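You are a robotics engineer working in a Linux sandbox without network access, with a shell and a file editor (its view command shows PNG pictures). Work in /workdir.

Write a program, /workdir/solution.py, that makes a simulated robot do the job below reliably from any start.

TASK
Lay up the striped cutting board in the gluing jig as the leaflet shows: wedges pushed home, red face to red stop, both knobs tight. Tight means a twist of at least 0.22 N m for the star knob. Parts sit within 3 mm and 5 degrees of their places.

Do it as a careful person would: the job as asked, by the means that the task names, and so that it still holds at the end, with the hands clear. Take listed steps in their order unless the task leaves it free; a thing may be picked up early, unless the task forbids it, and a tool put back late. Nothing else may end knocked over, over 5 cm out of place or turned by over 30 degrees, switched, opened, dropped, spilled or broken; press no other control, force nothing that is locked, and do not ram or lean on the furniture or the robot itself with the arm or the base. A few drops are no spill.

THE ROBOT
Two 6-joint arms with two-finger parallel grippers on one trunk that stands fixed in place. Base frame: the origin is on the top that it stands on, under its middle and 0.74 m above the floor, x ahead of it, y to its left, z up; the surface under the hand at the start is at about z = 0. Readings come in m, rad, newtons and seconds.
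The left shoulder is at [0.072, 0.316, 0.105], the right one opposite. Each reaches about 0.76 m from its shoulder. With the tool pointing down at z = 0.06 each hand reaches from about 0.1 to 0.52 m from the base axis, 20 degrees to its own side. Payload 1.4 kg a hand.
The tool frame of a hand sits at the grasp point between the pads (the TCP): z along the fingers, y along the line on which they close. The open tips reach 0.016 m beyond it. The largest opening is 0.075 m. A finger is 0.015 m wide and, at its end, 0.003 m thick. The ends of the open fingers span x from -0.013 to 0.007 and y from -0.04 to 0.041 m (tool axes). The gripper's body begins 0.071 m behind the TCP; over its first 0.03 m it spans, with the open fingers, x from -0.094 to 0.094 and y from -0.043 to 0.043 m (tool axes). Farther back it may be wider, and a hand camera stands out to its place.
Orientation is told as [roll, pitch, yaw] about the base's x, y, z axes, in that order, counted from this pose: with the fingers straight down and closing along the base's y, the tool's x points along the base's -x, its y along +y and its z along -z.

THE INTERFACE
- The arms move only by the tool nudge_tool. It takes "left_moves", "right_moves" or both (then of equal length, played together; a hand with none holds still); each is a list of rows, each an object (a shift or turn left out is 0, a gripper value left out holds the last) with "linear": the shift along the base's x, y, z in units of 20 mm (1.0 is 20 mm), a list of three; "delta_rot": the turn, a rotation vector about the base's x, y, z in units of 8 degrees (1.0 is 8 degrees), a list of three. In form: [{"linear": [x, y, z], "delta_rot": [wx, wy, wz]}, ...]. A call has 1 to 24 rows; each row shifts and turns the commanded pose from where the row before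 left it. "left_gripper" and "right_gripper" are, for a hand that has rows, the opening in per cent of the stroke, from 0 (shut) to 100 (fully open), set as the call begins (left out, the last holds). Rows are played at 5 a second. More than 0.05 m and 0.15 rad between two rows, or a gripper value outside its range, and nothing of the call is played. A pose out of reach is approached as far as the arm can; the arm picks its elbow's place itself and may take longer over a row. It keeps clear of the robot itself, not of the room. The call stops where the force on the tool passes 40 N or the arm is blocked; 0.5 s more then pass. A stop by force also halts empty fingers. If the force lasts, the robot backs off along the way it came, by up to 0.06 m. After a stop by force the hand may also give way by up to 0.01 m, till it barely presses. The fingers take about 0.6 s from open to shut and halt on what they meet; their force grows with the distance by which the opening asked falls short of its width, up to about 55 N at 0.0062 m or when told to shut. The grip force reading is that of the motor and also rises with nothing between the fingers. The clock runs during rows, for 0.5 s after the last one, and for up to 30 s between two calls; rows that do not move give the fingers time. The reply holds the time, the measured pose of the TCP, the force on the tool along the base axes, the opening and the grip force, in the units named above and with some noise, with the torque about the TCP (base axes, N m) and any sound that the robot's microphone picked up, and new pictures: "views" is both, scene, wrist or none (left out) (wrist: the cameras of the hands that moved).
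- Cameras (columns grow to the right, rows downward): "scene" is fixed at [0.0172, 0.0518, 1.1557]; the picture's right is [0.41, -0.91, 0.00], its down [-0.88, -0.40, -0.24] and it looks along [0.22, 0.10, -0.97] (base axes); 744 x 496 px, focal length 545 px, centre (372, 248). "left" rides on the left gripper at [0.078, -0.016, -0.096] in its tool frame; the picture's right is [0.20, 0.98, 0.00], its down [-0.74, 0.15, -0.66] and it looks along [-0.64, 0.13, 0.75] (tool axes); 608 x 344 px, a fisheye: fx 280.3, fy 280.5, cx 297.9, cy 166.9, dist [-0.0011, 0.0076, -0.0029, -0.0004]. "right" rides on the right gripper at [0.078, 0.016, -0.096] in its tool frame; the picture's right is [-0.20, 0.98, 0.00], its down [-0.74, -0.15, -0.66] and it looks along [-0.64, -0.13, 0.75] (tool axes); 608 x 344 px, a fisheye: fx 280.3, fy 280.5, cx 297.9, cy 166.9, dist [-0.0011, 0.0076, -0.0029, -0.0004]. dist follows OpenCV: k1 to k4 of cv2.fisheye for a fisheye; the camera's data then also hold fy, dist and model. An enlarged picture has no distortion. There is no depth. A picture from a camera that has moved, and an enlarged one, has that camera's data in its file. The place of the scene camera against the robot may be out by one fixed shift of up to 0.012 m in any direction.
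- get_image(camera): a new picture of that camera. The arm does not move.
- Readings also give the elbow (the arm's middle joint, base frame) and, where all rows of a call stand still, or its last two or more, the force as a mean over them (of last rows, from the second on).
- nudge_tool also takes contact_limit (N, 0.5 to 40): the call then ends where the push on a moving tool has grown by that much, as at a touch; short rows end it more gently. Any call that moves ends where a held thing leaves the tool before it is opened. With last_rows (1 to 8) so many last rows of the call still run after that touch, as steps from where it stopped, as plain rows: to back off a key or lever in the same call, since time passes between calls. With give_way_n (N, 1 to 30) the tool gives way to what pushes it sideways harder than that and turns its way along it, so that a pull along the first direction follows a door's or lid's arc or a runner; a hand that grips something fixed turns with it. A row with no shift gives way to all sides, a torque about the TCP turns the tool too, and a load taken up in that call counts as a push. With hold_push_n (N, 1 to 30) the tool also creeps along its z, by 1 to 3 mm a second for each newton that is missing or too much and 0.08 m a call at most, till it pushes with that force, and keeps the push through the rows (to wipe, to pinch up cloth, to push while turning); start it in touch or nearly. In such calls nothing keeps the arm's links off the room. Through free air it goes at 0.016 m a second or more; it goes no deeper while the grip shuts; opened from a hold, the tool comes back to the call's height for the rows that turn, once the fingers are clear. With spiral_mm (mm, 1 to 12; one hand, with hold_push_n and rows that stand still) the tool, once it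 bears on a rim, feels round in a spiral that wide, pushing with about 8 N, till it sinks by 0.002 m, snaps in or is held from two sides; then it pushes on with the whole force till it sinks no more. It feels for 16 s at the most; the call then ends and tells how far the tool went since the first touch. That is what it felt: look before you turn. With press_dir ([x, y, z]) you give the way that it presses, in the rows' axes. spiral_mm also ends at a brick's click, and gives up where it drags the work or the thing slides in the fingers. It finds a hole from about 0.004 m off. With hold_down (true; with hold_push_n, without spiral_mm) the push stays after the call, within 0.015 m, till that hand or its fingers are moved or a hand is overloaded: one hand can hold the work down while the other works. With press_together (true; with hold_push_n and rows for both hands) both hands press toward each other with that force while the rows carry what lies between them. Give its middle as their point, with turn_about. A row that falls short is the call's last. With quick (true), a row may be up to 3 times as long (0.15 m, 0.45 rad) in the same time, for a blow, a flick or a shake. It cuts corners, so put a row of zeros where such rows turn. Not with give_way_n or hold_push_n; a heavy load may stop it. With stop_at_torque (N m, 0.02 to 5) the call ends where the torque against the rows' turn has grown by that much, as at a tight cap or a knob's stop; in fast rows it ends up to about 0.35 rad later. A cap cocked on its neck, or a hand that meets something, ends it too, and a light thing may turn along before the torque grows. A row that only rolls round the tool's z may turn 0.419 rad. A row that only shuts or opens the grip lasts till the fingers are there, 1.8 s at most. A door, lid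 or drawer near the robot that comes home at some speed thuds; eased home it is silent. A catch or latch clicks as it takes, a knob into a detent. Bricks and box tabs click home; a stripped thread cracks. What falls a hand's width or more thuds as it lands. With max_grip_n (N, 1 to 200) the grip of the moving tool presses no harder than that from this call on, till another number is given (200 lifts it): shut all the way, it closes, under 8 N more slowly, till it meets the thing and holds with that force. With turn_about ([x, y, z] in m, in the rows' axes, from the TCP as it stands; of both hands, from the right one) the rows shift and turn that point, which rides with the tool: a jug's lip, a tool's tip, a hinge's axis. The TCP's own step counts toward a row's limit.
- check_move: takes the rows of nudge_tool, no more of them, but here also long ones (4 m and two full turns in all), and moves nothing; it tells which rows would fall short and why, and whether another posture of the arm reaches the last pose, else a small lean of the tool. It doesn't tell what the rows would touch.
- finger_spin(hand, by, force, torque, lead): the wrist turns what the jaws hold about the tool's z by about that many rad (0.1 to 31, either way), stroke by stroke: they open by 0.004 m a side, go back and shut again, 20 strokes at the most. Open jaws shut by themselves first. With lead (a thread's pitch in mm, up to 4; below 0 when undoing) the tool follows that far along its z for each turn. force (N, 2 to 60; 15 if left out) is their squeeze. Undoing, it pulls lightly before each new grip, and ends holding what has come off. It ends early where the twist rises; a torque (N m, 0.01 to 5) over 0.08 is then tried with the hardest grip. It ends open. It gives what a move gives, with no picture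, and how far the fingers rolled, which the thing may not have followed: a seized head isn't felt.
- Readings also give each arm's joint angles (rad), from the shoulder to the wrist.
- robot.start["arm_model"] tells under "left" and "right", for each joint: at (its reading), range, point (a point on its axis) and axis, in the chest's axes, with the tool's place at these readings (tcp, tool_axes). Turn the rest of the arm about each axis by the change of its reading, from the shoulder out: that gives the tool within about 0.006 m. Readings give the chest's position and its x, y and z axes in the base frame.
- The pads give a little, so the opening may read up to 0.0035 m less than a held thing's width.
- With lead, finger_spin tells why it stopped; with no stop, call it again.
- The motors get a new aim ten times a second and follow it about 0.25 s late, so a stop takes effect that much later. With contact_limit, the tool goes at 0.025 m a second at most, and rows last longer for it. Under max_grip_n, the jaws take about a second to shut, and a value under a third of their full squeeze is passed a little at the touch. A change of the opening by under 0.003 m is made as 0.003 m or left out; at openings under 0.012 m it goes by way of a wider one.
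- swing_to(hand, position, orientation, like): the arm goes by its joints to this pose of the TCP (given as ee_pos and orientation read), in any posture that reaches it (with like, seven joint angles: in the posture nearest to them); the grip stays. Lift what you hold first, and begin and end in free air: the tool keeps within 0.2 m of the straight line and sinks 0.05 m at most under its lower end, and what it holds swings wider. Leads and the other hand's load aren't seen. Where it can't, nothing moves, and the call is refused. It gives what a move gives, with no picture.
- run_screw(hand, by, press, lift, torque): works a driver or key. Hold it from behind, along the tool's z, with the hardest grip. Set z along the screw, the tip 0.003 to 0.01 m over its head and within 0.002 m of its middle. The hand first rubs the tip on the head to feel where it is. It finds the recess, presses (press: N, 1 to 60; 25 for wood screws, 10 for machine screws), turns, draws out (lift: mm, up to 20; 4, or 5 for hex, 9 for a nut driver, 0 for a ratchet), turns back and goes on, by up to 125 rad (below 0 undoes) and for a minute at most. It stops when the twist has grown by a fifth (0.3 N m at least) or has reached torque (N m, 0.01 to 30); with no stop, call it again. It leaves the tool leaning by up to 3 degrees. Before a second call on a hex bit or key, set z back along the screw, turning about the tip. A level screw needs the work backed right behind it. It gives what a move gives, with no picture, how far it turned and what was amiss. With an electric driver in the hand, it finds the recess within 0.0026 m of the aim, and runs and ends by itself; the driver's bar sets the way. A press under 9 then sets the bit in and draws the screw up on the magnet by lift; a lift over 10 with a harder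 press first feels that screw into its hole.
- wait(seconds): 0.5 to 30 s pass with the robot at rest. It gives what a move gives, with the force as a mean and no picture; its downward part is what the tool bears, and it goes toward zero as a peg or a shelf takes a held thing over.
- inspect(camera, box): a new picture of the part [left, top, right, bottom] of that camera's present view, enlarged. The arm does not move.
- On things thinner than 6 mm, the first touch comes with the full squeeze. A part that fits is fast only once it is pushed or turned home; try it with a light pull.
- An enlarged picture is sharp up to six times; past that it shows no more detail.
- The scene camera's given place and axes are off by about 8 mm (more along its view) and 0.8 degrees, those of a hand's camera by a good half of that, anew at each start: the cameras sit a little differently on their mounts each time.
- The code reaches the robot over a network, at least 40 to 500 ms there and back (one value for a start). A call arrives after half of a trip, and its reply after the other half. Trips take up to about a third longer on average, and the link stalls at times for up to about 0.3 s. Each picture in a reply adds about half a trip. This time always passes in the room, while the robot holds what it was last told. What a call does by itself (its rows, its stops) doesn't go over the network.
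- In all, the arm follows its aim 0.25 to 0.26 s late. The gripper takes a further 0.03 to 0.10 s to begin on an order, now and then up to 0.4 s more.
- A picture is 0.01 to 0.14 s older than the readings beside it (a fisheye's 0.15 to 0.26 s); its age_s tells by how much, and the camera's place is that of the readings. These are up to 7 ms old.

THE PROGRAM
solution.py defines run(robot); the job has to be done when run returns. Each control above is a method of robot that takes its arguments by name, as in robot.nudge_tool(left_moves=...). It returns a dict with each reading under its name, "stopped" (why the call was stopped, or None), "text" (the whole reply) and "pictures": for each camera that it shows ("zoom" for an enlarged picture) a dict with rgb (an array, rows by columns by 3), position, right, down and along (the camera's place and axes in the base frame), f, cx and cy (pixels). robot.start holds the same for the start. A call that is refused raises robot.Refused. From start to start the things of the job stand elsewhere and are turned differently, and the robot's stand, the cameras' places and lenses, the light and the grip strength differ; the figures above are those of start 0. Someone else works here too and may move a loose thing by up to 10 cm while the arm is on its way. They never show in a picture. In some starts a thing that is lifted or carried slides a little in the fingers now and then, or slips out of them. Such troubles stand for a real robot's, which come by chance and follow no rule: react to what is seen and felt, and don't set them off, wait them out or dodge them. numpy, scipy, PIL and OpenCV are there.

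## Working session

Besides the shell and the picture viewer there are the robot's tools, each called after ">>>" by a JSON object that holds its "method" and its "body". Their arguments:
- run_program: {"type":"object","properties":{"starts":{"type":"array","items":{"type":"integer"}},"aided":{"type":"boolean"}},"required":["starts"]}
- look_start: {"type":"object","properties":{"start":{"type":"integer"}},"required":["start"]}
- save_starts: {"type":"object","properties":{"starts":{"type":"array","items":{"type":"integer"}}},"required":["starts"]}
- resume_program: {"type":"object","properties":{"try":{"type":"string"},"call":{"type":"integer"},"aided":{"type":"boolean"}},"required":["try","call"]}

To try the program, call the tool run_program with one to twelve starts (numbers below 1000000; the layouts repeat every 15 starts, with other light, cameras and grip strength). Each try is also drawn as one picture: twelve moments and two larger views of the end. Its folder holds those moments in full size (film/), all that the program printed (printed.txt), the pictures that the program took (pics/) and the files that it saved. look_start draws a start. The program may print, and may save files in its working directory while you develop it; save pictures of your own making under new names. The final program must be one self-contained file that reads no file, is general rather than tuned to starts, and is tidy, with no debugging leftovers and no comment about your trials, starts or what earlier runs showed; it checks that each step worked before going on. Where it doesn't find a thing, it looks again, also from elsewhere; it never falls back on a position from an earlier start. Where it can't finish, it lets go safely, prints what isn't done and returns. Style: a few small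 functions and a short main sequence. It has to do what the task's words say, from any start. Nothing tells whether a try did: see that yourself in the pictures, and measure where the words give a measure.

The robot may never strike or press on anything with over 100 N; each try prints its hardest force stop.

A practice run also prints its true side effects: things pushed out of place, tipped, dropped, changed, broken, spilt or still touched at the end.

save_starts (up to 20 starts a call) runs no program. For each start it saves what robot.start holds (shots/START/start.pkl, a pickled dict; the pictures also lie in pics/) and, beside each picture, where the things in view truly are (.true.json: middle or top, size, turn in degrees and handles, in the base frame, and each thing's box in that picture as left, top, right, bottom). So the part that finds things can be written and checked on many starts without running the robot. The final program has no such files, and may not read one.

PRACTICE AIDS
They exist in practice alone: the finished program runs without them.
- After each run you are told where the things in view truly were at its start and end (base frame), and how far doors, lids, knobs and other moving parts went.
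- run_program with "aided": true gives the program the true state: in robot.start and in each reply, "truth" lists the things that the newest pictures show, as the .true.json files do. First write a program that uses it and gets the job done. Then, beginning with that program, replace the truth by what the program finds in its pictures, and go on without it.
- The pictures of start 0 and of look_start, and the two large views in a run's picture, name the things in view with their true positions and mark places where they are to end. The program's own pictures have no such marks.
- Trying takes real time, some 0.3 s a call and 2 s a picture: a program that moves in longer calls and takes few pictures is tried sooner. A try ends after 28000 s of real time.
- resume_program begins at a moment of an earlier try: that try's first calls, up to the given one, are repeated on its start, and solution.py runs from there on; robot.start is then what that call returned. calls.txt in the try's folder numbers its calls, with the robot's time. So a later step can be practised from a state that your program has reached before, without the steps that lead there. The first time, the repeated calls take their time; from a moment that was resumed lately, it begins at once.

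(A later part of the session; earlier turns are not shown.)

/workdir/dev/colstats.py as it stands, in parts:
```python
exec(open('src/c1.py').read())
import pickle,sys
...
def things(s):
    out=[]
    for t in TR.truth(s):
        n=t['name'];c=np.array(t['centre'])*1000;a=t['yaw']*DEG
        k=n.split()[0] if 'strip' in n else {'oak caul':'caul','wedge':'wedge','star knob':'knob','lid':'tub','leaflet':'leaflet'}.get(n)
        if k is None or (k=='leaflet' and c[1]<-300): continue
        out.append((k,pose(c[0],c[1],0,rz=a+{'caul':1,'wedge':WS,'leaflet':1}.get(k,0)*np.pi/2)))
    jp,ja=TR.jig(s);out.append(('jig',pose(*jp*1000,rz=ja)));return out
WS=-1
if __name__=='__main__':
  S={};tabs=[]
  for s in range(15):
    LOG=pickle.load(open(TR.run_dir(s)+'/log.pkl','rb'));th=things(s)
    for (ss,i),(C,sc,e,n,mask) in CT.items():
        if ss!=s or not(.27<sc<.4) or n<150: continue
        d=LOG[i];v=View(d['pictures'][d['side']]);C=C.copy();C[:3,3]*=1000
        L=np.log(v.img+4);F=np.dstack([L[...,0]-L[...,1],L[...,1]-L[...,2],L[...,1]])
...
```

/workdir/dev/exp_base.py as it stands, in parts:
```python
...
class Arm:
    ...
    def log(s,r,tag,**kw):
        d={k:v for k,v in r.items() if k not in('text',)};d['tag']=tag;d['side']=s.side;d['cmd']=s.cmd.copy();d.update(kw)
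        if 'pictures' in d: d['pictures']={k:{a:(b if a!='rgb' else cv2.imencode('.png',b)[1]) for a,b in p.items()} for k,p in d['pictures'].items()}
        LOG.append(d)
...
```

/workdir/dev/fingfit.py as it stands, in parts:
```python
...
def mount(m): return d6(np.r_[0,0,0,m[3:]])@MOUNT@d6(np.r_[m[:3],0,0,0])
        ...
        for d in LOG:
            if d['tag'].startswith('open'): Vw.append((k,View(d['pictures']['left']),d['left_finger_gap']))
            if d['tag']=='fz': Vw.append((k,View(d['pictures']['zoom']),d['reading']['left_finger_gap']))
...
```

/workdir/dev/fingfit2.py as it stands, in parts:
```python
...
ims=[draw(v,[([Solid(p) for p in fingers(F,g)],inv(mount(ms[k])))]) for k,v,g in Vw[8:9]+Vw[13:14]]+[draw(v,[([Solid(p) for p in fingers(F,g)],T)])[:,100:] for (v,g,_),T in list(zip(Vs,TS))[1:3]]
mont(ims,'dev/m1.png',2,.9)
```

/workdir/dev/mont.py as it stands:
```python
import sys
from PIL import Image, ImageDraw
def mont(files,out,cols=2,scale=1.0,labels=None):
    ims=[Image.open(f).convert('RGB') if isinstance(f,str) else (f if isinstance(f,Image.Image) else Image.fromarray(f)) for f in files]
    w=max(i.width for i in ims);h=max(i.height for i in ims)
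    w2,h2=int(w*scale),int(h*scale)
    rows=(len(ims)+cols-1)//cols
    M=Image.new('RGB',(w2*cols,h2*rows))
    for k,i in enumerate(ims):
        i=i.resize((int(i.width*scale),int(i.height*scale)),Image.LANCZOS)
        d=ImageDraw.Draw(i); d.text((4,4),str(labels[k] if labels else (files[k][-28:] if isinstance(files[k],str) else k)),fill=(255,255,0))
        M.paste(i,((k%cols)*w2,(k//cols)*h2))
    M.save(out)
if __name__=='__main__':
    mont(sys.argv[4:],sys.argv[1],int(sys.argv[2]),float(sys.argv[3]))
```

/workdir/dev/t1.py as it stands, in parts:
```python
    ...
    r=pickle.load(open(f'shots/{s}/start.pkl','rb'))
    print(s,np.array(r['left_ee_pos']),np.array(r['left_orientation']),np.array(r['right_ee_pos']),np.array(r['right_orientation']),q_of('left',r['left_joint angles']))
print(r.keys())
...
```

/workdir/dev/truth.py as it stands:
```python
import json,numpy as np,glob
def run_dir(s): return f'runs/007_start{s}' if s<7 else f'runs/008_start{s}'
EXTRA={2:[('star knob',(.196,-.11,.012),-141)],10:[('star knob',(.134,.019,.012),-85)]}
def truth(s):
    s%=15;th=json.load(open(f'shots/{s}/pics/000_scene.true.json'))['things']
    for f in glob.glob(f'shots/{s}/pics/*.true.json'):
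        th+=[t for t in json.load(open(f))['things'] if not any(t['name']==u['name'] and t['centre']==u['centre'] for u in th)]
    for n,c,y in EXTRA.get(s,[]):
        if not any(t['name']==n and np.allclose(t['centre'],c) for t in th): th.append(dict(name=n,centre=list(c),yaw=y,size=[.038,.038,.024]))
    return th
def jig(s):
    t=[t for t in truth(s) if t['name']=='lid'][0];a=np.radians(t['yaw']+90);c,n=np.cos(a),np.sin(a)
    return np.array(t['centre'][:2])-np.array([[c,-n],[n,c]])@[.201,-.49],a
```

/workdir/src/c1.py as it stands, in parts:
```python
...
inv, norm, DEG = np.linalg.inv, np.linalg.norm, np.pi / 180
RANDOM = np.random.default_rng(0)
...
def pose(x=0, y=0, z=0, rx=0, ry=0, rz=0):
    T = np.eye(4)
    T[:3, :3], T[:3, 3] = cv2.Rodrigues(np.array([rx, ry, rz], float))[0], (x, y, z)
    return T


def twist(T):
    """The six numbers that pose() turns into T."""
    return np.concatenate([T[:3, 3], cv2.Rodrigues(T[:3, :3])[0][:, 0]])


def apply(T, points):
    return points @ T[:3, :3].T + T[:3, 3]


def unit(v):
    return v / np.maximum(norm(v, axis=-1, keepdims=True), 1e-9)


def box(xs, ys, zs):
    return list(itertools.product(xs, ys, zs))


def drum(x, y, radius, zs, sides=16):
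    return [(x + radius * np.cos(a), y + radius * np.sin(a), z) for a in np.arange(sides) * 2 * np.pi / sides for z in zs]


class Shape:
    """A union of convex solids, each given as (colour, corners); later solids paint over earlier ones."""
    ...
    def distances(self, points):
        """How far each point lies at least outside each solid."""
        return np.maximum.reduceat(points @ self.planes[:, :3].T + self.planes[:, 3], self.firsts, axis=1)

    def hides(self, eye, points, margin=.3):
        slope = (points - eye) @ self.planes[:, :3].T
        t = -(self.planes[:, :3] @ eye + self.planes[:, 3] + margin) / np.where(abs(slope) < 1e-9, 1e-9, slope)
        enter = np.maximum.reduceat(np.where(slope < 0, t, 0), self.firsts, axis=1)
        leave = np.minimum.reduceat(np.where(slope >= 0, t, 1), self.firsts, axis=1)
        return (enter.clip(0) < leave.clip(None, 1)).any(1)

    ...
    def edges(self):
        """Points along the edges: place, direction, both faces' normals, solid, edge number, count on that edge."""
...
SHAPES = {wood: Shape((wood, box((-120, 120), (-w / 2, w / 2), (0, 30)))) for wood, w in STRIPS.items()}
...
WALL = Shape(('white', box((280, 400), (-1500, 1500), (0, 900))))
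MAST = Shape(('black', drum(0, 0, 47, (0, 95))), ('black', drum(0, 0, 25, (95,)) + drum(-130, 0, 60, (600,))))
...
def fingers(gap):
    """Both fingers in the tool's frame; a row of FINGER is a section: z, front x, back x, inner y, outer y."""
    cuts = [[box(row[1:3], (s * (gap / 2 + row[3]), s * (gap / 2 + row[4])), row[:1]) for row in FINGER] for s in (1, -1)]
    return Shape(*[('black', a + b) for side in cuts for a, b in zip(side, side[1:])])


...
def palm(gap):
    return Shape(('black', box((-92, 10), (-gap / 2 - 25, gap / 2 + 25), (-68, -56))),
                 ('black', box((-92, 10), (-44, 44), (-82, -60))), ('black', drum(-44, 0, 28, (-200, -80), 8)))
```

```bash
cd /workdir; sed -i 's/^WS=-1/WS=1/' dev/colstats.py; python3 dev/colstats.py | grep wedge
cat > src/c2.py <<'E'


# ---------------------------------------------------------------- what is known

class Filter:
    """An iterated Kalman filter whose state grows as unknowns are added."""

    def __init__(self):
        self.x, self.P = np.zeros(0), np.zeros((0, 0))

    def add(self, spread):
        self.x, self.P = np.r_[self.x, np.zeros(len(spread))], block_diag(self.P, np.diag(np.square(spread)))
        return np.arange(len(self.x) - len(spread), len(self.x))

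    def renew(self, index, spread, keep=0.):
        """Forget what is known of these unknowns, but for the share to keep."""
        self.x[index] *= keep
        self.P[index] *= keep
        self.P[:, index] *= keep
        self.P[index, index] += (1 - keep ** 2) * np.square(spread)

    def slope(self, function, index):
        value = function()
        H = np.zeros((len(value), len(self.x)))
        for i in index:
            self.x[i] += 1e-3
            H[:, i] = (function() - value) / 1e-3
            self.x[i] -= 1e-3
        return value, H

    def update(self, misfit, index):
        """Take in that misfit() is zero, give or take one; tells how surprising that is."""
        before = self.x.copy()
        for _ in range(2):
            value, H = self.slope(misfit, index)
            news, weight = value + H @ (before - self.x), inv(H @ self.P @ H.T + np.eye(len(value)))
            gain = self.P @ H.T @ weight
            self.x = before - gain @ news
        self.P = self.P - gain @ H @ self.P
        self.P = (self.P + self.P.T) / 2
        return np.sqrt(news @ weight @ news)


def lying(shift, turn):
    """The spread of a pose on a level surface."""
    return shift, shift, .3, .003, .003, turn


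class Thing:
    """Something whose pose is estimated: in the room, or in the frame of the tool that holds it."""

    def __init__(self, filter_, kind, shape=None):
        self.filter, self.kind, self.shape = filter_, kind, shape or SHAPES[kind]
        self.index, self.guess, self.holder = filter_.add(np.zeros(6)), None, None

    def put(self, T, spread, holder=None):
        self.guess, self.holder = T, holder
        self.filter.renew(self.index, spread)

    @property
    def local(self):
        origin = pose(*self.guess[:3, 3])
        return origin @ pose(*self.filter.x[self.index]) @ inv(origin) @ self.guess

    @property
    def T(self):
        return self.holder.tool() @ self.local if self.holder else self.local


# ---------------------------------------------------------------- the arms' build

LINKS = [(2, (0, 0, 0)), (1, (20, 0, 0)), (1, (0, 0, 264)), (1, (245, 0, 60)), (0, (0, 0, -74)), (2, (0, 0, 0))]
DOWN = pose(ry=np.pi)
FLANGE = pose(-44, 0, -166.3) @ DOWN
LOWEST = np.array([-2.58, -1.53, -1.535, -3.106, -1.535, -2.059])
HIGHEST = np.array([2.58, 2.05, 1.483, -.035, 1.535, 2.059])
SAG = np.array([0, .01, .02, .13, .13, 0])


def chain(base, q):
    """The frames of the six joints and of the tool."""
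    frames = [base]
    for (axis, offset), angle in zip(LINKS, q):
        frames.append(frames[-1] @ pose(*offset, *np.eye(3)[axis] * angle))
    return frames[1:] + [frames[-1] @ FLANGE]


def joints(base, T):
    """The joint angles that put the tool at T, or None."""
    W = inv(base) @ T @ inv(FLANGE)
    heading = np.arctan2(W[1, 3], W[0, 3])
    W = pose(rz=-heading) @ W
    pitch, roll, yaw = np.arctan2(W[0, 2], W[2, 2]), -np.arcsin(W[1, 2].clip(-1, 1)), np.arctan2(W[1, 0], W[1, 1])
    r, z = W[0, 3] - 20 + 74 * np.sin(pitch), W[2, 3] + 74 * np.cos(pitch)
    upper, fore = 264, np.hypot(245, 60)
    cosine = (r * r + z * z - upper ** 2 - fore ** 2) / (2 * upper * fore)
    if abs(cosine) > 1:
        return None
    bend = np.arccos(cosine)
    shoulder = np.arctan2(r, z) - np.arctan2(fore * np.sin(bend), upper + fore * cosine)
    elbow = bend - np.arctan2(245, 60)
    return np.array([heading, shoulder, elbow, pitch - shoulder - elbow, roll, yaw])


class Linkage:
    """An arm's geometry, with the estimated errors of its joint readings, its base and its camera's mount."""
    SLACK = np.full(6, .0025)

    def __init__(self, filter_, side):
        self.filter, self.side, self.sign = filter_, side, 1 if side == 'left' else -1
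        self.base, self.q = pose(60, 300 * self.sign, 105), None
        along, right = unit(np.array([-.6431, .1332 * self.sign, .7541])), unit(np.array([.2028 * self.sign, .9792, 0]))
        self.mount = pose(78.2, -16.2 * self.sign, -96)
        self.mount[:3, :3] = np.c_[right, np.cross(along, right), along]
        self.offset, self.slack = filter_.add([.01, .015, .045, .045, .03, .04]), filter_.add(self.SLACK)
        self.sag, self.foot = filter_.add([0, .02, .04, .05, .07, 0]), filter_.add([12, 8, 6, .008, .018, .005])
        self.seat = filter_.add([7, 7, 7, .006, .006, .006])
        self.index = np.r_[self.offset, self.slack, self.sag, self.foot, self.seat]

    def error(self, q):
        """What has to be added to the joint readings q."""
        x, frames = self.filter.x, np.array(chain(self.base, q))
        axes = np.array([frame[:3, axis] for frame, (axis, _) in zip(frames, LINKS)])
        lever = (apply(frames[-1], np.array([-40, 0, -100])) - frames[:-1, :3, 3]) / 1000
        return x[self.offset] + x[self.slack] + (SAG + x[self.sag]) * (axes[:, 1] * lever[:, 0] - axes[:, 0] * lever[:, 1])

    def frames(self, q=None):
        q = self.q if q is None else q
        return chain(self.base @ pose(*self.filter.x[self.foot]), q + self.error(q))

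    def tool(self, q=None):
        return self.frames(q)[-1]

    def lens(self):
        """The camera's pose in the tool's frame."""
        return self.mount @ pose(*self.filter.x[self.seat])

    def solve(self, T, margin=.03):
        """The joint readings at which the tool is truly at T, or None if that is not within the limits."""
        true = joints(self.base @ pose(*self.filter.x[self.foot]), T)
        if true is None or (true < LOWEST - .15).any() or (true > HIGHEST + .15).any():
            return None
        q = true - self.error(true - self.filter.x[self.offset])
        return q if (q > LOWEST + margin).all() and (q < HIGHEST - margin).all() else None


# ---------------------------------------------------------------- seeing

# log(red / green), log(green / blue) and the range of log(green), each counted from the bench top's
COLOURS = {'cherry': (.49, .47, -.9, 0), 'maple': (.09, .21, -.3, .65), 'walnut': (.22, .19, -1.4, -.25),
           'padauk': (.86, .15, -1.5, -.4), 'oak': (.24, .41, -.8, .25), 'beech': (.3, .4, -.8, .35),
           'pine': (.16, .24, -.2, .5), 'red': (.98, .11, -1.3, -.3), 'white': (.03, .05, .35, .8),
           'black': (.03, .03, -2.5, -.55), 'brass': (.24, .7, -1, .3), 'orange': (.56, .76, -.5, .2)}


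class Picture:
    """A hand camera's picture, with the arm's readings at that moment."""

    def __init__(self, arm, data):
        self.arm, self.q, self.gap = arm, arm.q, round(arm.gap, 1)
        self.rgb = cv2.GaussianBlur(data['rgb'].astype(np.float32), (0, 0), .7)
        self.focal, self.centre = np.array([data['f'], data['fy']]), np.array([data['cx'], data['cy']])
        self.bend = [*data['dist'][::-1], 1]
        self.likeness = functools.cache(self.likeness)
        self.mask_hand(())

    def camera(self):
        return self.arm.tool(self.q) @ self.arm.lens()

    def view(self, thing):
        """The thing's pose as the camera sees it."""
        return inv(self.arm.lens()) @ thing.local if thing.holder is self.arm else inv(self.camera()) @ thing.T

    def project(self, points):
        r = np.hypot(points[..., :1], points[..., 1:2]) + 1e-9
        angle = np.arctan2(r, points[..., 2:]).clip(0, 1.6)
        return points[..., :2] * (angle * np.polyval(self.bend, angle * angle) / r) * self.focal + self.centre

    def mask_hand(self, shapes):
        self.clear = np.zeros(self.rgb.shape[:2], np.uint8)
        cv2.circle(self.clear, self.centre.astype(int), int(self.focal[0] * 1.06), 1, -1)
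        for hull in (hull for shape in shapes for hull in shape.hulls):
            ends = apply(inv(self.arm.lens()), hull.points[hull.simplices[:, :2]])
            pixels = self.project(np.linspace(ends[:, 0], ends[:, 1], 5).reshape(-1, 3))
            cv2.fillConvexPoly(self.clear, cv2.convexHull(pixels.round().astype(np.int32)), 0)
        self.clear = cv2.erode(self.clear, np.ones((7, 7)), borderValue=0)

    def at(self, image, pixels):
        u, v = np.moveaxis(pixels + .5, -1, 0).astype(int)
        return image[v.clip(0, image.shape[0] - 1), u.clip(0, image.shape[1] - 1)]

    @functools.cached_property
    def tints(self):
        red, green, blue = cv2.split(np.log(self.rgb + 4))
        tints = np.dstack([red - green, green - blue, green])
        grey = tints[(self.clear > 0) & (abs(tints[..., :2]) < .12).all(2) & (green > 4.4)]
        bench = grey[grey[:, 2] <= np.percentile(grey[:, 2], 55)] if len(grey) else [(0, 0, 4.85)]
        return tints - np.median(bench, axis=0) - (0, 0, .06)

    def likeness(self, colour):
        """How much each pixel looks like this colour, from 0 to 1."""
        a, b, darkest, lightest = COLOURS[colour]
        off = ((self.tints[..., 0] - a) / (.05 + .2 * a)) ** 2 + ((self.tints[..., 1] - b) / (.06 + .17 * b)) ** 2
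        off += ((self.tints[..., 2] - self.tints[..., 2].clip(darkest, lightest)) / .12) ** 2
        return (self.clear / (1 + off * off)).astype(np.float32)

    def paint_scores(self, shape, poses, count):
        """For each pose: how well the faces have their colours, and the pixels just outside do not."""
        views = (inv(self.camera()) @ poses).astype(np.float32)
        eyes = -np.einsum('kji,kj->ki', views[:, :3, :3], views[:, :3, 3])
        facing = lambda points, normals: eyes @ normals.T - (points * normals).sum(1)
        pixels = lambda points: self.project(points.astype(np.float32) @ views[:, :3, :3].transpose(0, 2, 1) + views[:, None, :3, 3])
        score, (spots, normals, colours), (rim, _, n1, n2, solid, _, _) = 0, shape.skin, shape.edges
        names = [name for name in dict.fromkeys(shape.colours) if name in COLOURS]
        for name in names:
            i = RANDOM.choice(np.flatnonzero((colours == name) & (normals @ poses[0, 2, :3] > -.5)), count)
            j = RANDOM.choice(np.flatnonzero(shape.colours[solid] == name), count)
            inner = facing(spots[i], normals[i]).clip(0)
            outer = (facing(rim[j], n1[j]) > 0) != (facing(rim[j], n2[j]) > 0)
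            own = (self.at(self.likeness(name), pixels(spots[i])) * inner).sum(1) / (inner.sum(1) + 1e-6)
            spill = (self.at(self.likeness(name), pixels(rim[j] + 4 * (n1[j] + n2[j]))) * outer).sum(1) / (outer.sum(1) + 1)
            score = score + (own - spill) * (2 if name == names[0] else 1) / (len(names) + 1)
        return score

    def search(self, shape, rest, places, count):
        """The likeliest poses, with their scores, of a shape that rests like this near one of these places."""
        size = norm(np.ptp(shape.corners, axis=0))
        top = apply(rest, shape.corners)[:, 2].max() * .7
        pixels = self.project(apply(inv(self.camera()), np.c_[places, np.full(len(places), top)]))
        likely = cv2.dilate(self.likeness(shape.colours[0]), np.ones((5, 5)))
        places = places[self.at(likely, pixels) > .4]
        turns = np.arange(0, 2 * np.pi, np.clip(25 / size, .12, .5))
        trials = np.array([(*place, turn) for place in places for turn in turns]).reshape(-1, 3)

        def poses(rows):
            T = np.tile(np.eye(4), (len(rows), 1, 1))
            T[:, :3, :3], T[:, :2, 3] = Rotation.from_rotvec(rows[:, 2:] * (0, 0, 1)).as_matrix(), rows[:, :2]
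            return T @ rest

        def best(rows, samples, number):
            scores = self.paint_scores(shape, poses(rows), samples)
            order = np.argsort(-scores)[:number]
            return rows[order], scores[order]

        found = []
        trials = best(best(RANDOM.permutation(trials)[:20000], 12, 1500)[0], 60, 400)[0] if len(trials) else trials
        while len(trials) and len(found) < count:
            rows = trials[:1]
            for spread in (9, 6, 3, 1.5):
                rows = rows[RANDOM.integers(len(rows), size=100)] + RANDOM.normal(size=(100, 3)) * spread * (1, 1, 2 / size)
                rows, scores = best(rows, 150, 6)
            found.append((scores[0], poses(rows.mean(0)[None])[0]))
            centres = np.c_[trials[1:, :2], np.full(len(trials) - 1, top)]
            trials = trials[1:][shape.distances(apply(inv(found[-1][1]), centres)).min(1) > 12]
        return sorted(found, key=lambda item: -item[0])

    def outline(self, shape, view, blockers):
        """The edge points that should show: their places, directions and weights, and which lie on a rim."""
        places, along, n1, n2, _, number, count = shape.edges
        eye = inv(view)[:3, 3]
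        rays, scale = unit(eye - places), self.focal[0] / norm(eye - places, axis=1)
        first, second = [(rays * n).sum(1) * scale > .09 for n in (n1, n2)]
        i = np.flatnonzero(((first != second) | (first & ((n1 * n2).sum(1) < .7))) & (count % np.ceil(2.5 / scale) == 0))
        i = i[self.at(self.clear, self.project(apply(view, places[i]))) > 0]
        for other, its_view, margin in [(shape, view, .3), *blockers]:
            T = inv(its_view) @ view
            i = i[~other.hides(apply(T, eye), apply(T, places[i]), margin)]
        return places[i], along[i], 1 / np.sqrt(1 + np.bincount(number[i])[number[i]] / 4), (first != second)[i]

    def profiles(self, places, along, view, reach):
        """How strong an edge is across each point, and how a small move of the thing shifts that point."""
        pixels = self.project(apply(view, places))
        tangent = unit(self.project(apply(view, places + along * .01)) - pixels)
        normal = tangent @ [[0, 1], [-1, 0]]
        moves = [pose(*row) for row in np.eye(6) * 1e-4]
        slope = np.array([((self.project(apply(view @ M, places)) - pixels) * normal).sum(1) for M in moves]).T / 1e-4
        line = pixels[:, None] + np.arange(-reach - .5, reach + .6, .5)[:, None] * normal[:, None]
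        colour = sum(cv2.remap(self.rgb, (line + s * tangent[:, None]).astype(np.float32), None, cv2.INTER_LINEAR)
                     for s in (-1.5, 0, 1.5)) / 3
        change = norm(colour[:, 2:] - colour[:, :-2], axis=2) / (colour.mean((1, 2))[:, None] + 40)
        return change * self.at(self.clear, line[:, 1:-1]), slope

    def coarse_fit(self, places, along, view, spread):
        """The move of the thing, within its spread, that lays the most of its outline on edges."""
        slope = self.profiles(places, along, view, 1)[1]
        reach = int(np.clip(3 * np.sqrt(((slope @ spread) * slope).sum(1)).max(), 4, 50))
        change = self.profiles(places, along, view, reach)[0]
        change, root = change / (change + .08), np.linalg.cholesky(spread + 1e-10 * np.eye(6))
        trials = RANDOM.normal(size=(1000, 6))
        for blur in np.geomspace(reach / 3, 1, 7):
            smooth = cv2.GaussianBlur(change, (0, 1), blur) - cv2.GaussianBlur(change, (0, 1), 3 * blur + 3)
            columns = (2 * (trials @ (slope @ root).T + reach) + .5).astype(int).clip(0, 4 * reach)
            scores = smooth[np.arange(len(places)), columns].mean(1) - .001 * (trials ** 2).sum(1)
            best = trials[np.argsort(-scores)[:40]]
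            trials = RANDOM.multivariate_normal(best.mean(0), 1.5 * np.cov(best.T) + 1e-4 * np.eye(6), 1000)
            trials[:40] = best
        return root @ best[0]

    def fit(self, shape, expected, spread, blockers):
        """Fit the outline: the view found, equations for a further move, and the share of the rim that shows."""
        view, rows = expected, None
        for reach in (None, 3, 2, 2, 2):
            places, along, weight, rim = self.outline(shape, view, blockers)
            if rim.sum() < 8:
                return view, rows, None
            if reach is None:
                view = view @ pose(*self.coarse_fit(places, along, view, spread))
                continue
            change, slope = self.profiles(places, along, view, reach)
            left, middle, right = change[:, :-2], change[:, 1:-1], change[:, 2:]
            offsets = np.arange(-reach + .5, reach, .5)
            peaks = middle * (middle >= left) * (middle > right)
            pick = np.arange(len(places)), (peaks * np.exp(-(offsets / reach) ** 2)).argmax(1)
            shift = offsets[pick[1]] + (left - right)[pick] / np.minimum((left - 2 * middle + right)[pick], -1e-6) / 4
            weight, step = weight * (peaks[pick] > .03) / .5, np.zeros(6)
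            prior = inv(spread + 1e-10 * np.eye(6))
            for _ in range(4):
                robust = weight / np.sqrt(1 + ((shift - slope @ step) / (reach * .3)) ** 2) ** 1.5
                rows = np.c_[slope, shift] * robust[:, None]
                step = np.linalg.solve(rows[:, :6].T @ rows[:, :6] + prior,
                                       rows[:, :6].T @ rows[:, 6] - prior @ twist(inv(expected) @ view))
            view = view @ pose(*step)
            rows[:, 6] -= rows[:, :6] @ step
        return view, np.linalg.qr(rows, mode='r')[:6], ((abs(shift - slope @ step) < 1) & (weight > 0))[rim].mean()

    def measure(self, thing, others=(), least=.55):
        """Learn from a thing's edges where it and the camera are; False if it isn't there, None if it is hidden."""
        filter_, index, expected = thing.filter, np.r_[self.arm.index, thing.index], self.view(thing)
        H = filter_.slope(lambda: twist(inv(expected) @ self.view(thing)), index)[1]
        blockers = [(other.shape, self.view(other), -.5) for other in others if other is not thing]
        view, rows, self.share = self.fit(thing.shape, expected, H @ filter_.P @ H.T, blockers)
        if self.share is None or self.share < least:
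            return None if self.share is None else False
        filter_.update(lambda: rows[:, :6] @ twist(inv(view) @ self.view(thing)) - rows[:, 6], index)
        return True
E
cat > dev/vt.py <<'E'
exec(open('src/c1.py').read());exec(open('src/c2.py').read())
import pickle,sys,time
sys.path.insert(0,'dev')
import truth as TR
from mont import mont
np.set_printoptions(precision=2,suppress=True,linewidth=190)
def q_of(side,j):
    s=-1 if side=='left' else 1
    return np.array([s*j[0],j[1],j[3]-np.pi/2,j[4]-np.pi/2,-s*(j[5]-np.pi/2),-s*j[6]])
def things(s):
    out=[]
    for t in TR.truth(s):
        n=t['name'];c=np.array(t['centre'])*1000;a=t['yaw']*DEG
        k=n.split()[0] if 'strip' in n else {'oak caul':'caul','wedge':'wedge','star knob':'knob','lid':'tub','leaflet':'leaflet'}.get(n)
        if k is None or (k=='leaflet' and c[1]<-300): continue
        out.append((k,pose(c[0],c[1],0,rz=a+{'caul':1,'wedge':1,'leaflet':1}.get(k,0)*np.pi/2)))
    jp,ja=TR.jig(s);out.append(('jig',pose(*jp*1000,rz=ja)));return out
def survey_log(s):
    out=[]
    for i,d in enumerate(pickle.load(open(TR.run_dir(s)+'/log.pkl','rb'))):
        if d['tag']!='survey': continue
        sd=d['side'];p=dict(d['pictures'][sd]);p['rgb']=cv2.imdecode(p['rgb'],1);out.append((i,sd,q_of(sd,d[sd+'_joint angles']),d[sd+'_finger_gap']*1000,p))
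    return out
def draw(pic,items,scale=1,mask=True):
    im=pic.rgb*(.75+.25*pic.clear[...,None] if mask else 1);im=cv2.resize(im.clip(0,255).astype(np.uint8),None,fx=scale,fy=scale,interpolation=cv2.INTER_CUBIC)
    for sh,view in items:
        P=pic.outline(sh,view,[])[0]
        for u in (pic.project(apply(view,P))+.5)*scale-.5: cv2.circle(im,(int(round(u[0])),int(round(u[1]))),0,(0,255,0),1)
    return im
if __name__=='__main__':
  ims=[]
  for s in range(15):
    L=survey_log(s)
    for sd in('left','right'):
        out=[]
        for i,_,q,gap,p in [l for l in L if l[1]==sd]:
            F=Filter();a=Linkage(F,sd);a.q,a.gap=q,gap;pic=Picture(a,p)
            h=Thing(F,'hand',fingers(round(gap,1)));h.put(np.eye(4),[.1]*3+[.001]*3,a);pm=Thing(F,'palm',palm(75));pm.put(np.eye(4),[0]*6,a)
            r=pic.measure(h,[pm],.3);out.append(np.r_[inv(a.mount)[:3,3]*0+(a.mount@inv(a.lens()))[:3,3],pic.share])
            if len(out)==2 and s in(3,12): im=draw(pic,[(h.shape,pic.view(h))]);pic.mask_hand([h.shape,pm.shape]);ims.append((im*(.6+.4*pic.clear[...,None])**.5).astype(np.uint8))
        out=np.array(out);m=np.median(out,0);print(s,sd,m,'dev',abs(out-m)[:,:3].max(1),out[:,3])
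  mont(ims,'dev/m1.png',2)
E
time python3 dev/vt.py
```

```text
('wedge', 'beech', 0) 2721 [ 0.23  0.32  0.39  0.26  0.42  0.48 -0.87 -0.39  0.  ]
('wedge', 'beech', 1) 1548 [0.18 0.27 0.29 0.29 0.38 0.42 0.11 0.22 0.37]
('wedge', 'red', 0) 1234 [ 0.35  1.03  1.2   0.03  0.11  0.2  -1.67 -1.33 -0.76]
0 left [-3.19  2.28  2.19  0.96] dev [0.22 0.1  0.2  0.07 0.11 0.09 0.14] [0.96 0.98 0.96 0.97 0.9  0.91 0.98]
0 right [-5.41 -0.93  4.73  0.96] dev [0.77 0.06 0.3  0.24 0.06 0.33] [0.81 0.97 0.95 0.97 0.96 0.67]
1 left [ 0.05 -1.31  1.43  0.96] dev [0.28 0.21 0.18 0.2  0.25 0.06 0.08] [0.97 0.88 0.94 0.96 0.96 0.97 0.98]
1 right [-2.3  -3.31  1.59  0.96] dev [0.39 0.05 0.08 0.23 0.17 0.09] [0.84 0.97 0.97 0.96 0.96 0.91]
2 left [ 1.61 -0.34  3.48  0.93] dev [0.28 0.12 0.7  0.12 0.35 0.1  0.18] [0.93 0.9  0.81 0.96 0.93 0.95 0.96]
2 right [ 4.49  1.48 -2.26  0.87] dev [1.   0.68 0.34 0.64 0.52 0.34] [0.65 0.78 0.97 0.95 0.96 0.66]
3 left [-3.05  0.72 12.32  0.88] dev [0.16 0.12 0.06 0.38 0.66 0.25 0.05] [0.85 0.81 0.88 0.89 0.9  0.87 0.89]
3 right [-1.25  3.34  2.75  0.95] dev [0.45 0.18 0.12 0.06 0.09 0.14] [0.69 0.95 0.96 0.95 0.97 0.93]
4 left [0.05 4.33 5.69 0.91] dev [0.13 0.27 1.15 0.04 0.01 0.1  0.27] [0.91 0.89 0.83 0.93 0.91 0.92 0.92]
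4 right [ 3.08 -5.46 -4.23  0.83] dev [0.95 0.91 0.4  0.14 0.55 0.07] [0.66 0.74 1.   0.84 0.86 0.82]
5 left [-1.69 -8.2  -3.54  0.92] dev [0.23 0.13 0.25 0.19 0.12 0.04 0.07] [0.94 0.89 0.74 0.92 0.88 0.94 0.92]
5 right [-8.89  0.09 -2.62  0.98] dev [0.84 0.28 0.12 0.07 0.08 0.23] [0.77 0.95 0.99 1.   0.98 0.99]
6 left [ 0.88 -0.77  4.14  0.94] dev [0.04 0.16 0.59 0.15 0.23 0.04 0.14] [0.94 0.93 0.8  0.97 0.87 0.95 0.96]
6 right [-1.15  1.13  2.8   0.94] dev [0.84 0.15 0.38 0.15 0.2  0.59] [0.69 0.94 0.95 0.94 0.97 0.8 ]
7 left [ 8.17 -5.98 -6.77  0.9 ] dev [0.43 0.57 0.03 0.14 0.1  0.   0.19] [0.78 0.78 0.83 0.9  0.91 0.92 0.91]
7 right [ 1.23  1.06 -1.73  0.98] dev [0.09 0.18 0.09 0.26] [0.99 0.98 0.98 0.93]
8 left [-1.59 -0.73 10.19  0.88] dev [0.01 0.37 0.2  0.09 0.28 0.27 0.13] [0.86 0.88 0.87 0.9  0.85 0.88 0.9 ]
8 right [ 3.55  1.61 -7.39  0.8 ] dev [0.56 1.41 0.3  0.21 0.38 3.21] [0.84 0.77 0.96 0.84 0.65 0.41]
9 left [-5.42  3.39 -0.83  0.98] dev [0.15 0.13 0.19 0.09 0.12 0.08 0.11] [0.96 0.98 0.92 0.98 0.97 0.98 0.98]
9 right [ 5.18  2.05 -1.72  0.95] dev [0.26 0.13 0.12 0.25 0.53 0.26] [0.96 0.96 0.96 0.95 0.7  0.88]
10 left [ 1.51 -1.94 -5.31  0.96] dev [0.18 0.08 0.73 0.07 0.26 0.08 0.03] [0.89 0.96 0.85 1.   0.95 1.   0.99]
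10 right [-0.22 -1.66  5.42  0.91] dev [0.36 0.49 0.41 0.41 0.4  0.36] [0.94 0.95 0.95 0.83 0.74 0.88]
11 left [ 4.76  2.94 -0.68  0.94] dev [0.08 0.3  0.65 0.1  0.56 0.08 0.02] [0.94 0.94 0.88 0.94 0.89 0.94 0.95]
11 right [ 5.12  0.81 -1.91  0.97] dev [0.27 0.24 0.04 0.13 0.79 0.13] [0.97 0.97 0.97 0.97 0.79 0.88]
12 left [2.73 5.38 3.78 0.9 ] dev [0.15 0.39 0.7  0.31 0.17 0.2  0.26] [0.83 0.83 0.9  0.92 0.86 0.9  0.95]
12 right [-1.22 -5.03  0.74  0.85] dev [0.35 0.27 0.14 0.64 0.76 0.76] [0.91 0.95 0.86 0.84 0.51 0.82]
13 left [10.73  0.74 -3.86  0.8 ] dev [0.13 0.1  0.59 0.12 0.04 0.22 0.01] [0.89 0.83 0.66 0.89 0.73 0.75 0.8 ]
13 right [-2.49  2.95 -6.65  0.93] dev [0.2  0.19 0.23 1.23 0.41 0.69] [0.98 1.   1.   0.82 0.75 0.88]
14 left [  9.24  -3.8  -11.04   0.75] dev [0.29 0.28 0.07 0.32 0.38 0.44 0.18] [0.84 0.75 0.6  0.85 0.76 0.74 0.7 ]
14 right [ 3.96 -2.35 -6.36  0.87] dev [0.12 0.09 0.61 0.09 0.91 0.27] [0.96 0.97 0.88 0.86 0.68 0.61]
real	0m10.048s
user	0m18.961s
sys	0m0.327s
```

View /workdir/dev/m1.png

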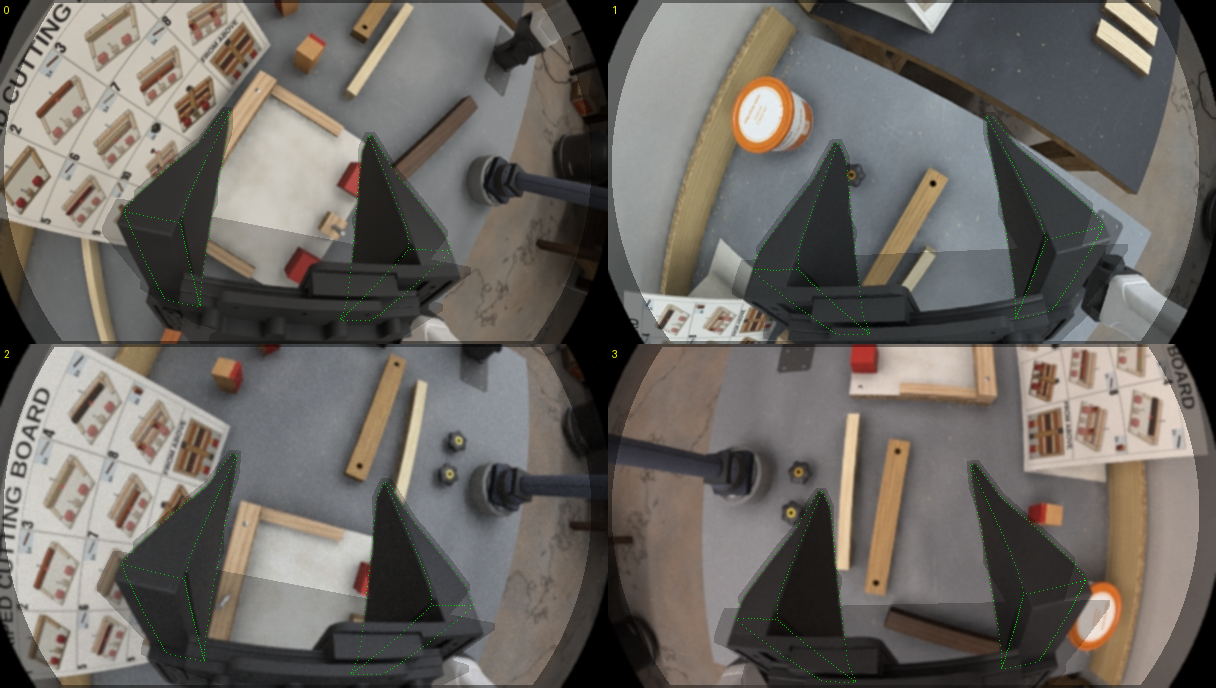

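```bash
cd /workdir; python3 - <<'E'
import re
s=open('src/c1.py').read()
i=s.index("@functools.cache\ndef palm")
s=s[:i]+'''@functools.cache
def palm(gap):
    return Shape(*[('black', box((-92, 7), (s * (gap / 2 + 2), s * (gap / 2 + 25)), (-70, -56))) for s in (1, -1)],
                 ('black', box((-92, 6), (-46, 46), (-84, -65))), ('black', drum(-44, 0, 28, (-200, -80), 8)))
'''
open('src/c1.py','w').write(s)
s=open('src/c2.py').read()
s=s.replace("self.focal[0] * 1.06","self.focal[0] * 1.09")
s=s.replace("return (self.clear / (1 + off * off)).astype(np.float32)","return np.where(self.clear, 1 / (1 + off * off), .15).astype(np.float32)")
s=s.replace("        places = places[self.at(likely, pixels) > .4]\n","        places = places[(self.at(likely, pixels) > .4) | ((self.at(self.clear, pixels) == 0) & (size > 300))]\n")
open('src/c2.py','w').write(s)
E
cat > src/c3.py <<'E'


# ---------------------------------------------------------------- the room

WANTED = {'jig': 1, 'leaflet': 1, 'caul': 1, 'walnut': 1, 'padauk': 1, 'maple': 2, 'cherry': 2, 'tub': 1, 'wedge': 2, 'knob': 2}
SYMMETRY = {'jig': 1, 'leaflet': 1, 'wedge': 1, 'knob': 6, 'tub': 16}


def likenesses(kind, T):
    """All the poses in which a thing looks just as it does at T."""
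    count = SYMMETRY.get(kind, 2)
    return [T @ pose(rz=2 * np.pi * k / count) for k in range(count)]


class Room:
    """The things on the bench, as far as they have been seen."""

    def __init__(self):
        self.filter, self.things = Filter(), []
        self.wall, self.mast = Thing(self.filter, 'wall', WALL), Thing(self.filter, 'mast', MAST)
        self.mast.put(pose(), np.zeros(6))

    def all(self, kind):
        return [thing for thing in self.things if thing.kind == kind]

    @property
    def jig(self):
        return self.all('jig')[0]

    def missing(self):
        return [kind for kind, count in WANTED.items() if len(self.all(kind)) < count and kind != 'tub']

    def fixtures(self):
        if not self.all('jig'):
            return [self.mast]
        self.wall.put(self.jig.T, np.zeros(6))
        return [self.mast, self.wall]

    def bare(self, picture, points, but=None):
        """Which of these points are neither in nor behind a known thing."""
        eye, free = picture.camera()[:3, 3], np.ones(len(points), bool)
        for thing in self.things + self.fixtures():
            if thing is not but:
                T = inv(thing.T)
                free[free] = ~thing.shape.hides(apply(T, eye), apply(T, points[free]), -3)
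        return free

    def seek(self, picture, thing, centre, radius, least=.5):
        """Look for a thing by its colours around a place, and believe it only if its edges agree."""
        steps = np.arange(-radius, radius + 1, 20 if thing.kind in ('jig', 'leaflet') else 9)
        places = np.array(box(steps, steps, (20,)))
        places = places[norm(places[:, :2], axis=1) <= radius] + (*centre[:2], 0)
        places = places[self.bare(picture, places, thing)]
        for score, T in picture.search(thing.shape, pose(), places[:, :2], 3):
            self.note('seek', picture, thing, score, T)
            if score < least or not self.bare(picture, apply(T, np.array([[0, 0, 20]])), thing)[0]:
                continue
            saved = self.filter.x.copy(), self.filter.P.copy(), thing.guess, thing.holder
            if thing not in self.things:
                thing.put(T, lying(100, 1))
            T = min(likenesses(thing.kind, T), key=lambda U: norm(twist(inv(U) @ thing.T)[3:]))
            view, turn = inv(picture.camera()) @ T, 4 / norm(np.ptp(thing.shape.corners, axis=0)) + .02
            misfit = lambda: twist(inv(view) @ picture.view(thing))[[0, 1, 5]] / (5, 5, turn)
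            surprise = self.filter.update(misfit, np.r_[picture.arm.index, thing.index])
            if surprise < 5 and picture.measure(thing, self.things):
                return True
            self.note('fail', picture, thing, surprise, T)
            self.filter.x, self.filter.P, thing.guess, thing.holder = saved
        return False

    def doubt(self, picture, thing):
        """By how much the thing may lie off the place where the picture should show it."""
        expected = picture.view(thing)
        H = self.filter.slope(lambda: twist(inv(expected) @ picture.view(thing))[:2], np.r_[picture.arm.index, thing.index])[1]
        return np.sqrt(np.trace(H @ self.filter.P @ H.T))

    def take_in(self, picture):
        """Use a picture from high up: first the known things, then those still wanted."""
        for thing in self.things:
            doubt = self.doubt(picture, thing)
            if doubt > 10:
                self.seek(picture, thing, thing.T[:3, 3], 3 * doubt, .35)
            else:
                picture.measure(thing, self.things)
        for kind, count in WANTED.items():
            while len(self.all(kind)) < count and (kind == 'jig' or self.all('jig')):
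                thing = Thing(self.filter, kind)
                centre = (300, 0) if kind == 'jig' else apply(self.jig.T, np.array([180 if kind == 'leaflet' else -90, 0, 0]))
                if not self.seek(picture, thing, centre, 100 if kind == 'leaflet' else 650, .3 if kind in ('jig', 'leaflet') else .5):
                    break
                self.things.append(thing)

    def note(self, *a):
        pass
E
cat > dev/st.py <<'E'
exec(open('dev/vt.py').read().split("if __name__")[0]);exec(open('src/c3.py').read())
def align(room,s):
    th=things(s);return th,th[-1][1]@inv(room.jig.T) if room.all('jig') else np.eye(4)
def err(kind,T,th,A):
    c=[twist(inv(U)@A@T) for k,V in th if k==kind for U in likenesses(k,V)]
    return min(c,key=lambda e:norm(e[:2])+abs(e[5])*20) if c else np.full(6,np.nan)
def survey(s,verbose=False):
    room=Room();arms={sd:Linkage(room.filter,sd) for sd in('left','right')};pics=[];notes=[]
    room.note=lambda tag,pic,thing,score,T:notes.append((tag,len(pics),thing.kind,thing in room.things,score,T,getattr(pic,'share',0)))
    L=survey_log(s);L=[l for l in L if l[1]=='left']+sorted([l for l in L if l[1]=='right' and l[2][0]>-.35 and not(l[2][0]<.1 and l[2][4]<0)],key=lambda l:-l[2][4].round()*10-l[2][0])
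    for i,sd,q,gap,p in L:
        a=arms[sd];a.q,a.gap=q,gap;pic=Picture(a,p);room.filter.renew(a.slack,a.SLACK)
        if sum(x.arm is a for x in pics)<3:
            h=Thing(room.filter,'hand',fingers(round(gap,1)));h.put(np.eye(4),[.1]*3+[.001]*3,a);pic.measure(h)
        pic.mask_hand([fingers(75),palm(75)]);room.take_in(pic);pics.append(pic)
        pic.im=draw(pic,[(t.shape,pic.view(t)) for t in room.things]) if verbose else None
    return room,arms,pics,notes
if __name__=='__main__':
  ALL=[]
  for s in map(int,sys.argv[1:]):
    t=time.time();room,arms,pics,notes=survey(s,len(sys.argv)==2);th,A=align(room,s)
    E=[(t.kind,err(t.kind,t.T,th,A)) for t in room.things[1:]]
    print(s,'%.0fs'%(time.time()-t),'missing',room.missing(),' '.join('%s %.0f/%.0f'%(k[:3],norm(e[:2]),abs(e[5])/DEG) for k,e in E),flush=True)
    ALL+=[(s,*n[:5],err(n[2],n[5],th,A),n[6]) for n in notes]
    if len(sys.argv)==2: mont([p.im for p in pics],'dev/m1.png',3,.78)
  pickle.dump(ALL,open(f'dev/notes{sys.argv[1]}.pkl','wb'))
E
export OMP_NUM_THREADS=1; time python3 dev/st.py 12
```

```text
12 13s missing ['leaflet', 'knob'] cau 0/0 map 1/0 wed 1/0 wal 2/0 wed 1/0 pad 1/0 map 46/0 che 1/0 che 1/0 tub 1/8
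real	0m14.186s
user	0m13.715s
sys	0m0.408s
```

```bash
cd /workdir; cat > dev/sn.py <<'E'
import pickle,sys,numpy as np
np.set_printoptions(precision=1,suppress=True,linewidth=190)
for s,tag,i,k,known,sc,e,sh in pickle.load(open(f'dev/notes{sys.argv[1]}.pkl','rb')):
    if (sc>.25 or tag=='fail') and (len(sys.argv)<3 or k in sys.argv[2:]): print(s,tag,i,k,int(known),'%.2f'%sc,e[:2],'%.0f'%(e[5]*57.3),sh if tag=='fail' else '')
E
python3 dev/sn.py 12
```

```text
12 seek 0 jig 0 0.53 [-13.3 -13.2] 4 
12 seek 0 leaflet 0 0.46 [ 4.1 91.9] -27 
12 fail 0 leaflet 0 0.00 [ 4.1 91.9] -27 0.175
12 seek 0 leaflet 0 0.42 [64.5 33.9] 122 
12 fail 0 leaflet 0 0.00 [64.5 33.9] 122 0.3053435114503817
12 seek 0 leaflet 0 0.39 [28.8 99.3] -37 
12 fail 0 leaflet 0 0.00 [28.8 99.3] -37 0.28695652173913044
12 seek 0 caul 0 0.51 [6.4 2.5] -0 
12 seek 0 maple 0 0.68 [-14.7   2. ] 0 
12 seek 0 maple 0 0.35 [-124.5    2.5] 2 
12 seek 0 tub 0 0.30 [284.6 595.5] 6 
12 seek 0 wedge 0 0.50 [-14.9 222.8] -28 
12 seek 0 wedge 0 0.39 [-231.2   99.5] -102 
12 seek 0 wedge 0 0.31 [ -4.4 139.1] -168 
12 seek 0 knob 0 0.39 [-329.5  442.2] -18 
12 seek 0 knob 0 0.31 [-88.5 170.2] -23 
12 seek 0 knob 0 0.31 [-13.9 -62.8] 9 
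12 seek 1 leaflet 0 0.44 [  7.  -41.2] 26 
12 fail 1 leaflet 0 0.00 [  7.  -41.2] 26 0.2777777777777778
12 seek 1 leaflet 0 0.42 [  6.5 -20.5] 12 
12 fail 1 leaflet 0 0.00 [  6.5 -20.5] 12 0.1927710843373494
12 seek 1 leaflet 0 0.35 [ 26.6 -30.6] -34 
12 fail 1 leaflet 0 0.00 [ 26.6 -30.6] -34 0.2809917355371901
12 seek 1 walnut 0 0.25 [-704.9   43.8] 34 
12 seek 1 maple 0 0.30 [ 135.6 -436.5] 0 
12 seek 1 tub 0 0.35 [  82.2 -478.6] 9 
12 seek 1 tub 0 0.29 [ -55.7 -212.7] -3 
12 seek 1 wedge 0 0.74 [-3.2 -5.1] 1 
12 seek 1 wedge 0 0.64 [-8.2  6.5] -47 
12 seek 1 wedge 0 0.44 [-13.1 135.7] -12 
12 seek 1 wedge 0 0.27 [ -6.8 210.3] 11 
12 seek 1 knob 0 0.41 [408.1 -99.1] -3 
12 seek 1 knob 0 0.37 [-11.4   1. ] 25 
12 seek 1 knob 0 0.36 [  65.6 -160.4] -24 
12 seek 2 leaflet 0 0.28 [64.1 23.3] -132 
12 seek 2 walnut 0 0.62 [1.3 8.9] -3 
12 seek 2 tub 0 0.40 [ 3.3 10.1] -8 
12 seek 2 tub 0 0.32 [-167.7  474.4] 8 
12 seek 2 wedge 0 0.75 [-1.4 -7.3] 1 
12 seek 2 knob 0 0.42 [501.5 166.7] -26 
12 seek 2 knob 0 0.35 [275.7 178.9] 8 
12 seek 3 jig 1 0.61 [ 2.9 -3.4] -1 
12 seek 3 leaflet 0 0.39 [-20.  -31.2] -173 
12 fail 3 leaflet 0 0.00 [-20.  -31.2] -173 0.23076923076923078
12 seek 3 leaflet 0 0.38 [-15.8 -32.8] 20 
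12 fail 3 leaflet 0 0.00 [-15.8 -32.8] 20 0.22413793103448276
12 seek 3 padauk 0 0.62 [-2.4  1. ] -1 
12 seek 3 maple 0 0.66 [-44.1   1.9] 3 
12 seek 3 cherry 0 0.92 [-5.1 -3.2] -0 
12 seek 3 cherry 0 0.87 [-9.3  2.4] 1 
12 seek 3 tub 0 0.33 [445.5  68.1] 3 
12 seek 3 tub 0 0.31 [-290.9  329. ] 4 
12 seek 3 tub 0 0.27 [ 803.5 -246. ] 8 
12 seek 3 knob 0 0.34 [139.6 254. ] 12 
12 seek 3 knob 0 0.32 [-241.9 -154.3] -12 
12 seek 3 knob 0 0.27 [ 161.4 -390. ] 3 
12 seek 4 leaflet 0 0.37 [62.8 99.5] -146 
12 fail 4 leaflet 0 0.00 [62.8 99.5] -146 0.17391304347826086
12 seek 4 leaflet 0 0.26 [37.1 38.4] 144 
12 seek 4 tub 0 0.25 [ 576.8 -291.2] 10 
12 seek 4 knob 0 0.41 [-297.5 -177.3] -3 
12 seek 4 knob 0 0.32 [-357.2  125. ] -19 
12 seek 4 knob 0 0.30 [551.9  62.2] -2 
12 seek 5 knob 0 0.34 [178.5 255. ] 3 
12 seek 5 knob 0 0.33 [308.1 230.7] 29 
12 seek 5 knob 0 0.30 [-470.3  134.5] -15 
12 seek 6 knob 0 0.38 [830.5 -24.5] -13 
12 seek 6 knob 0 0.38 [-96.7 385.6] 2 
12 seek 6 knob 0 0.32 [-269.9 -545.7] 3 
12 seek 7 jig 1 0.31 [-23.4 -31. ] -6 
12 seek 7 jig 1 0.30 [-24.  -31.1] -6 
12 seek 7 jig 1 0.29 [-24.1 -32.6] -6 
12 seek 7 caul 1 0.55 [ 18.7 -37.9] -4 
12 seek 7 leaflet 0 0.35 [51.  14.6] -72 
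12 fail 7 leaflet 0 0.00 [51.  14.6] -72 0.35294117647058826
12 seek 7 leaflet 0 0.31 [ 42.5 -30.9] 74 
12 fail 7 leaflet 0 0.00 [ 42.5 -30.9] 74 0.22727272727272727
12 seek 7 leaflet 0 0.30 [ 30.6 -55.3] -104 
12 fail 7 leaflet 0 0.00 [ 30.6 -55.3] -104 0.1875
12 seek 7 tub 0 0.32 [  58.6 -239.2] 1 
12 seek 7 tub 0 0.25 [257.4 279.8] 6 
12 seek 7 knob 0 0.39 [-189.4  104.2] 7 
12 seek 7 knob 0 0.35 [-135.2 -330.9] -11 
12 seek 7 knob 0 0.29 [-200.9   53.8] -29 
12 seek 8 tub 0 0.55 [-0.4  0.4] 9 
12 seek 8 knob 0 0.50 [5.6 2.9] 14 
12 seek 8 knob 0 0.47 [ 1.7 -0.4] -1 
12 seek 8 knob 0 0.32 [-247.3 -335.9] 9 
12 seek 9 caul 1 0.54 [-3.5 -0.9] -1 
12 seek 9 leaflet 0 0.53 [13.  25.3] 27 
12 fail 9 leaflet 0 0.00 [13.  25.3] 27 0.15862068965517243
12 seek 9 leaflet 0 0.43 [ 0.6 -8.8] 8 
12 fail 9 leaflet 0 0.00 [ 0.6 -8.8] 8 0.3588235294117647
12 seek 9 knob 0 0.42 [-135.6  161.7] 12 
12 seek 9 knob 0 0.40 [202.4 132.3] -27 
12 seek 9 knob 0 0.27 [248.9 -17.5] -28 
12 seek 10 leaflet 0 0.32 [74.6 44.9] -53 
12 fail 10 leaflet 0 0.00 [74.6 44.9] -53 0.1951219512195122
12 seek 10 leaflet 0 0.32 [97.4 57.1] -46 
12 seek 10 leaflet 0 0.25 [40.1 52.9] -62 
12 seek 10 knob 0 0.43 [ 111.8 -235.8] 10 
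12 seek 10 knob 0 0.40 [ 395.9 -354.9] 5 
12 seek 10 knob 0 0.33 [ 172.6 -275.6] 9 
```

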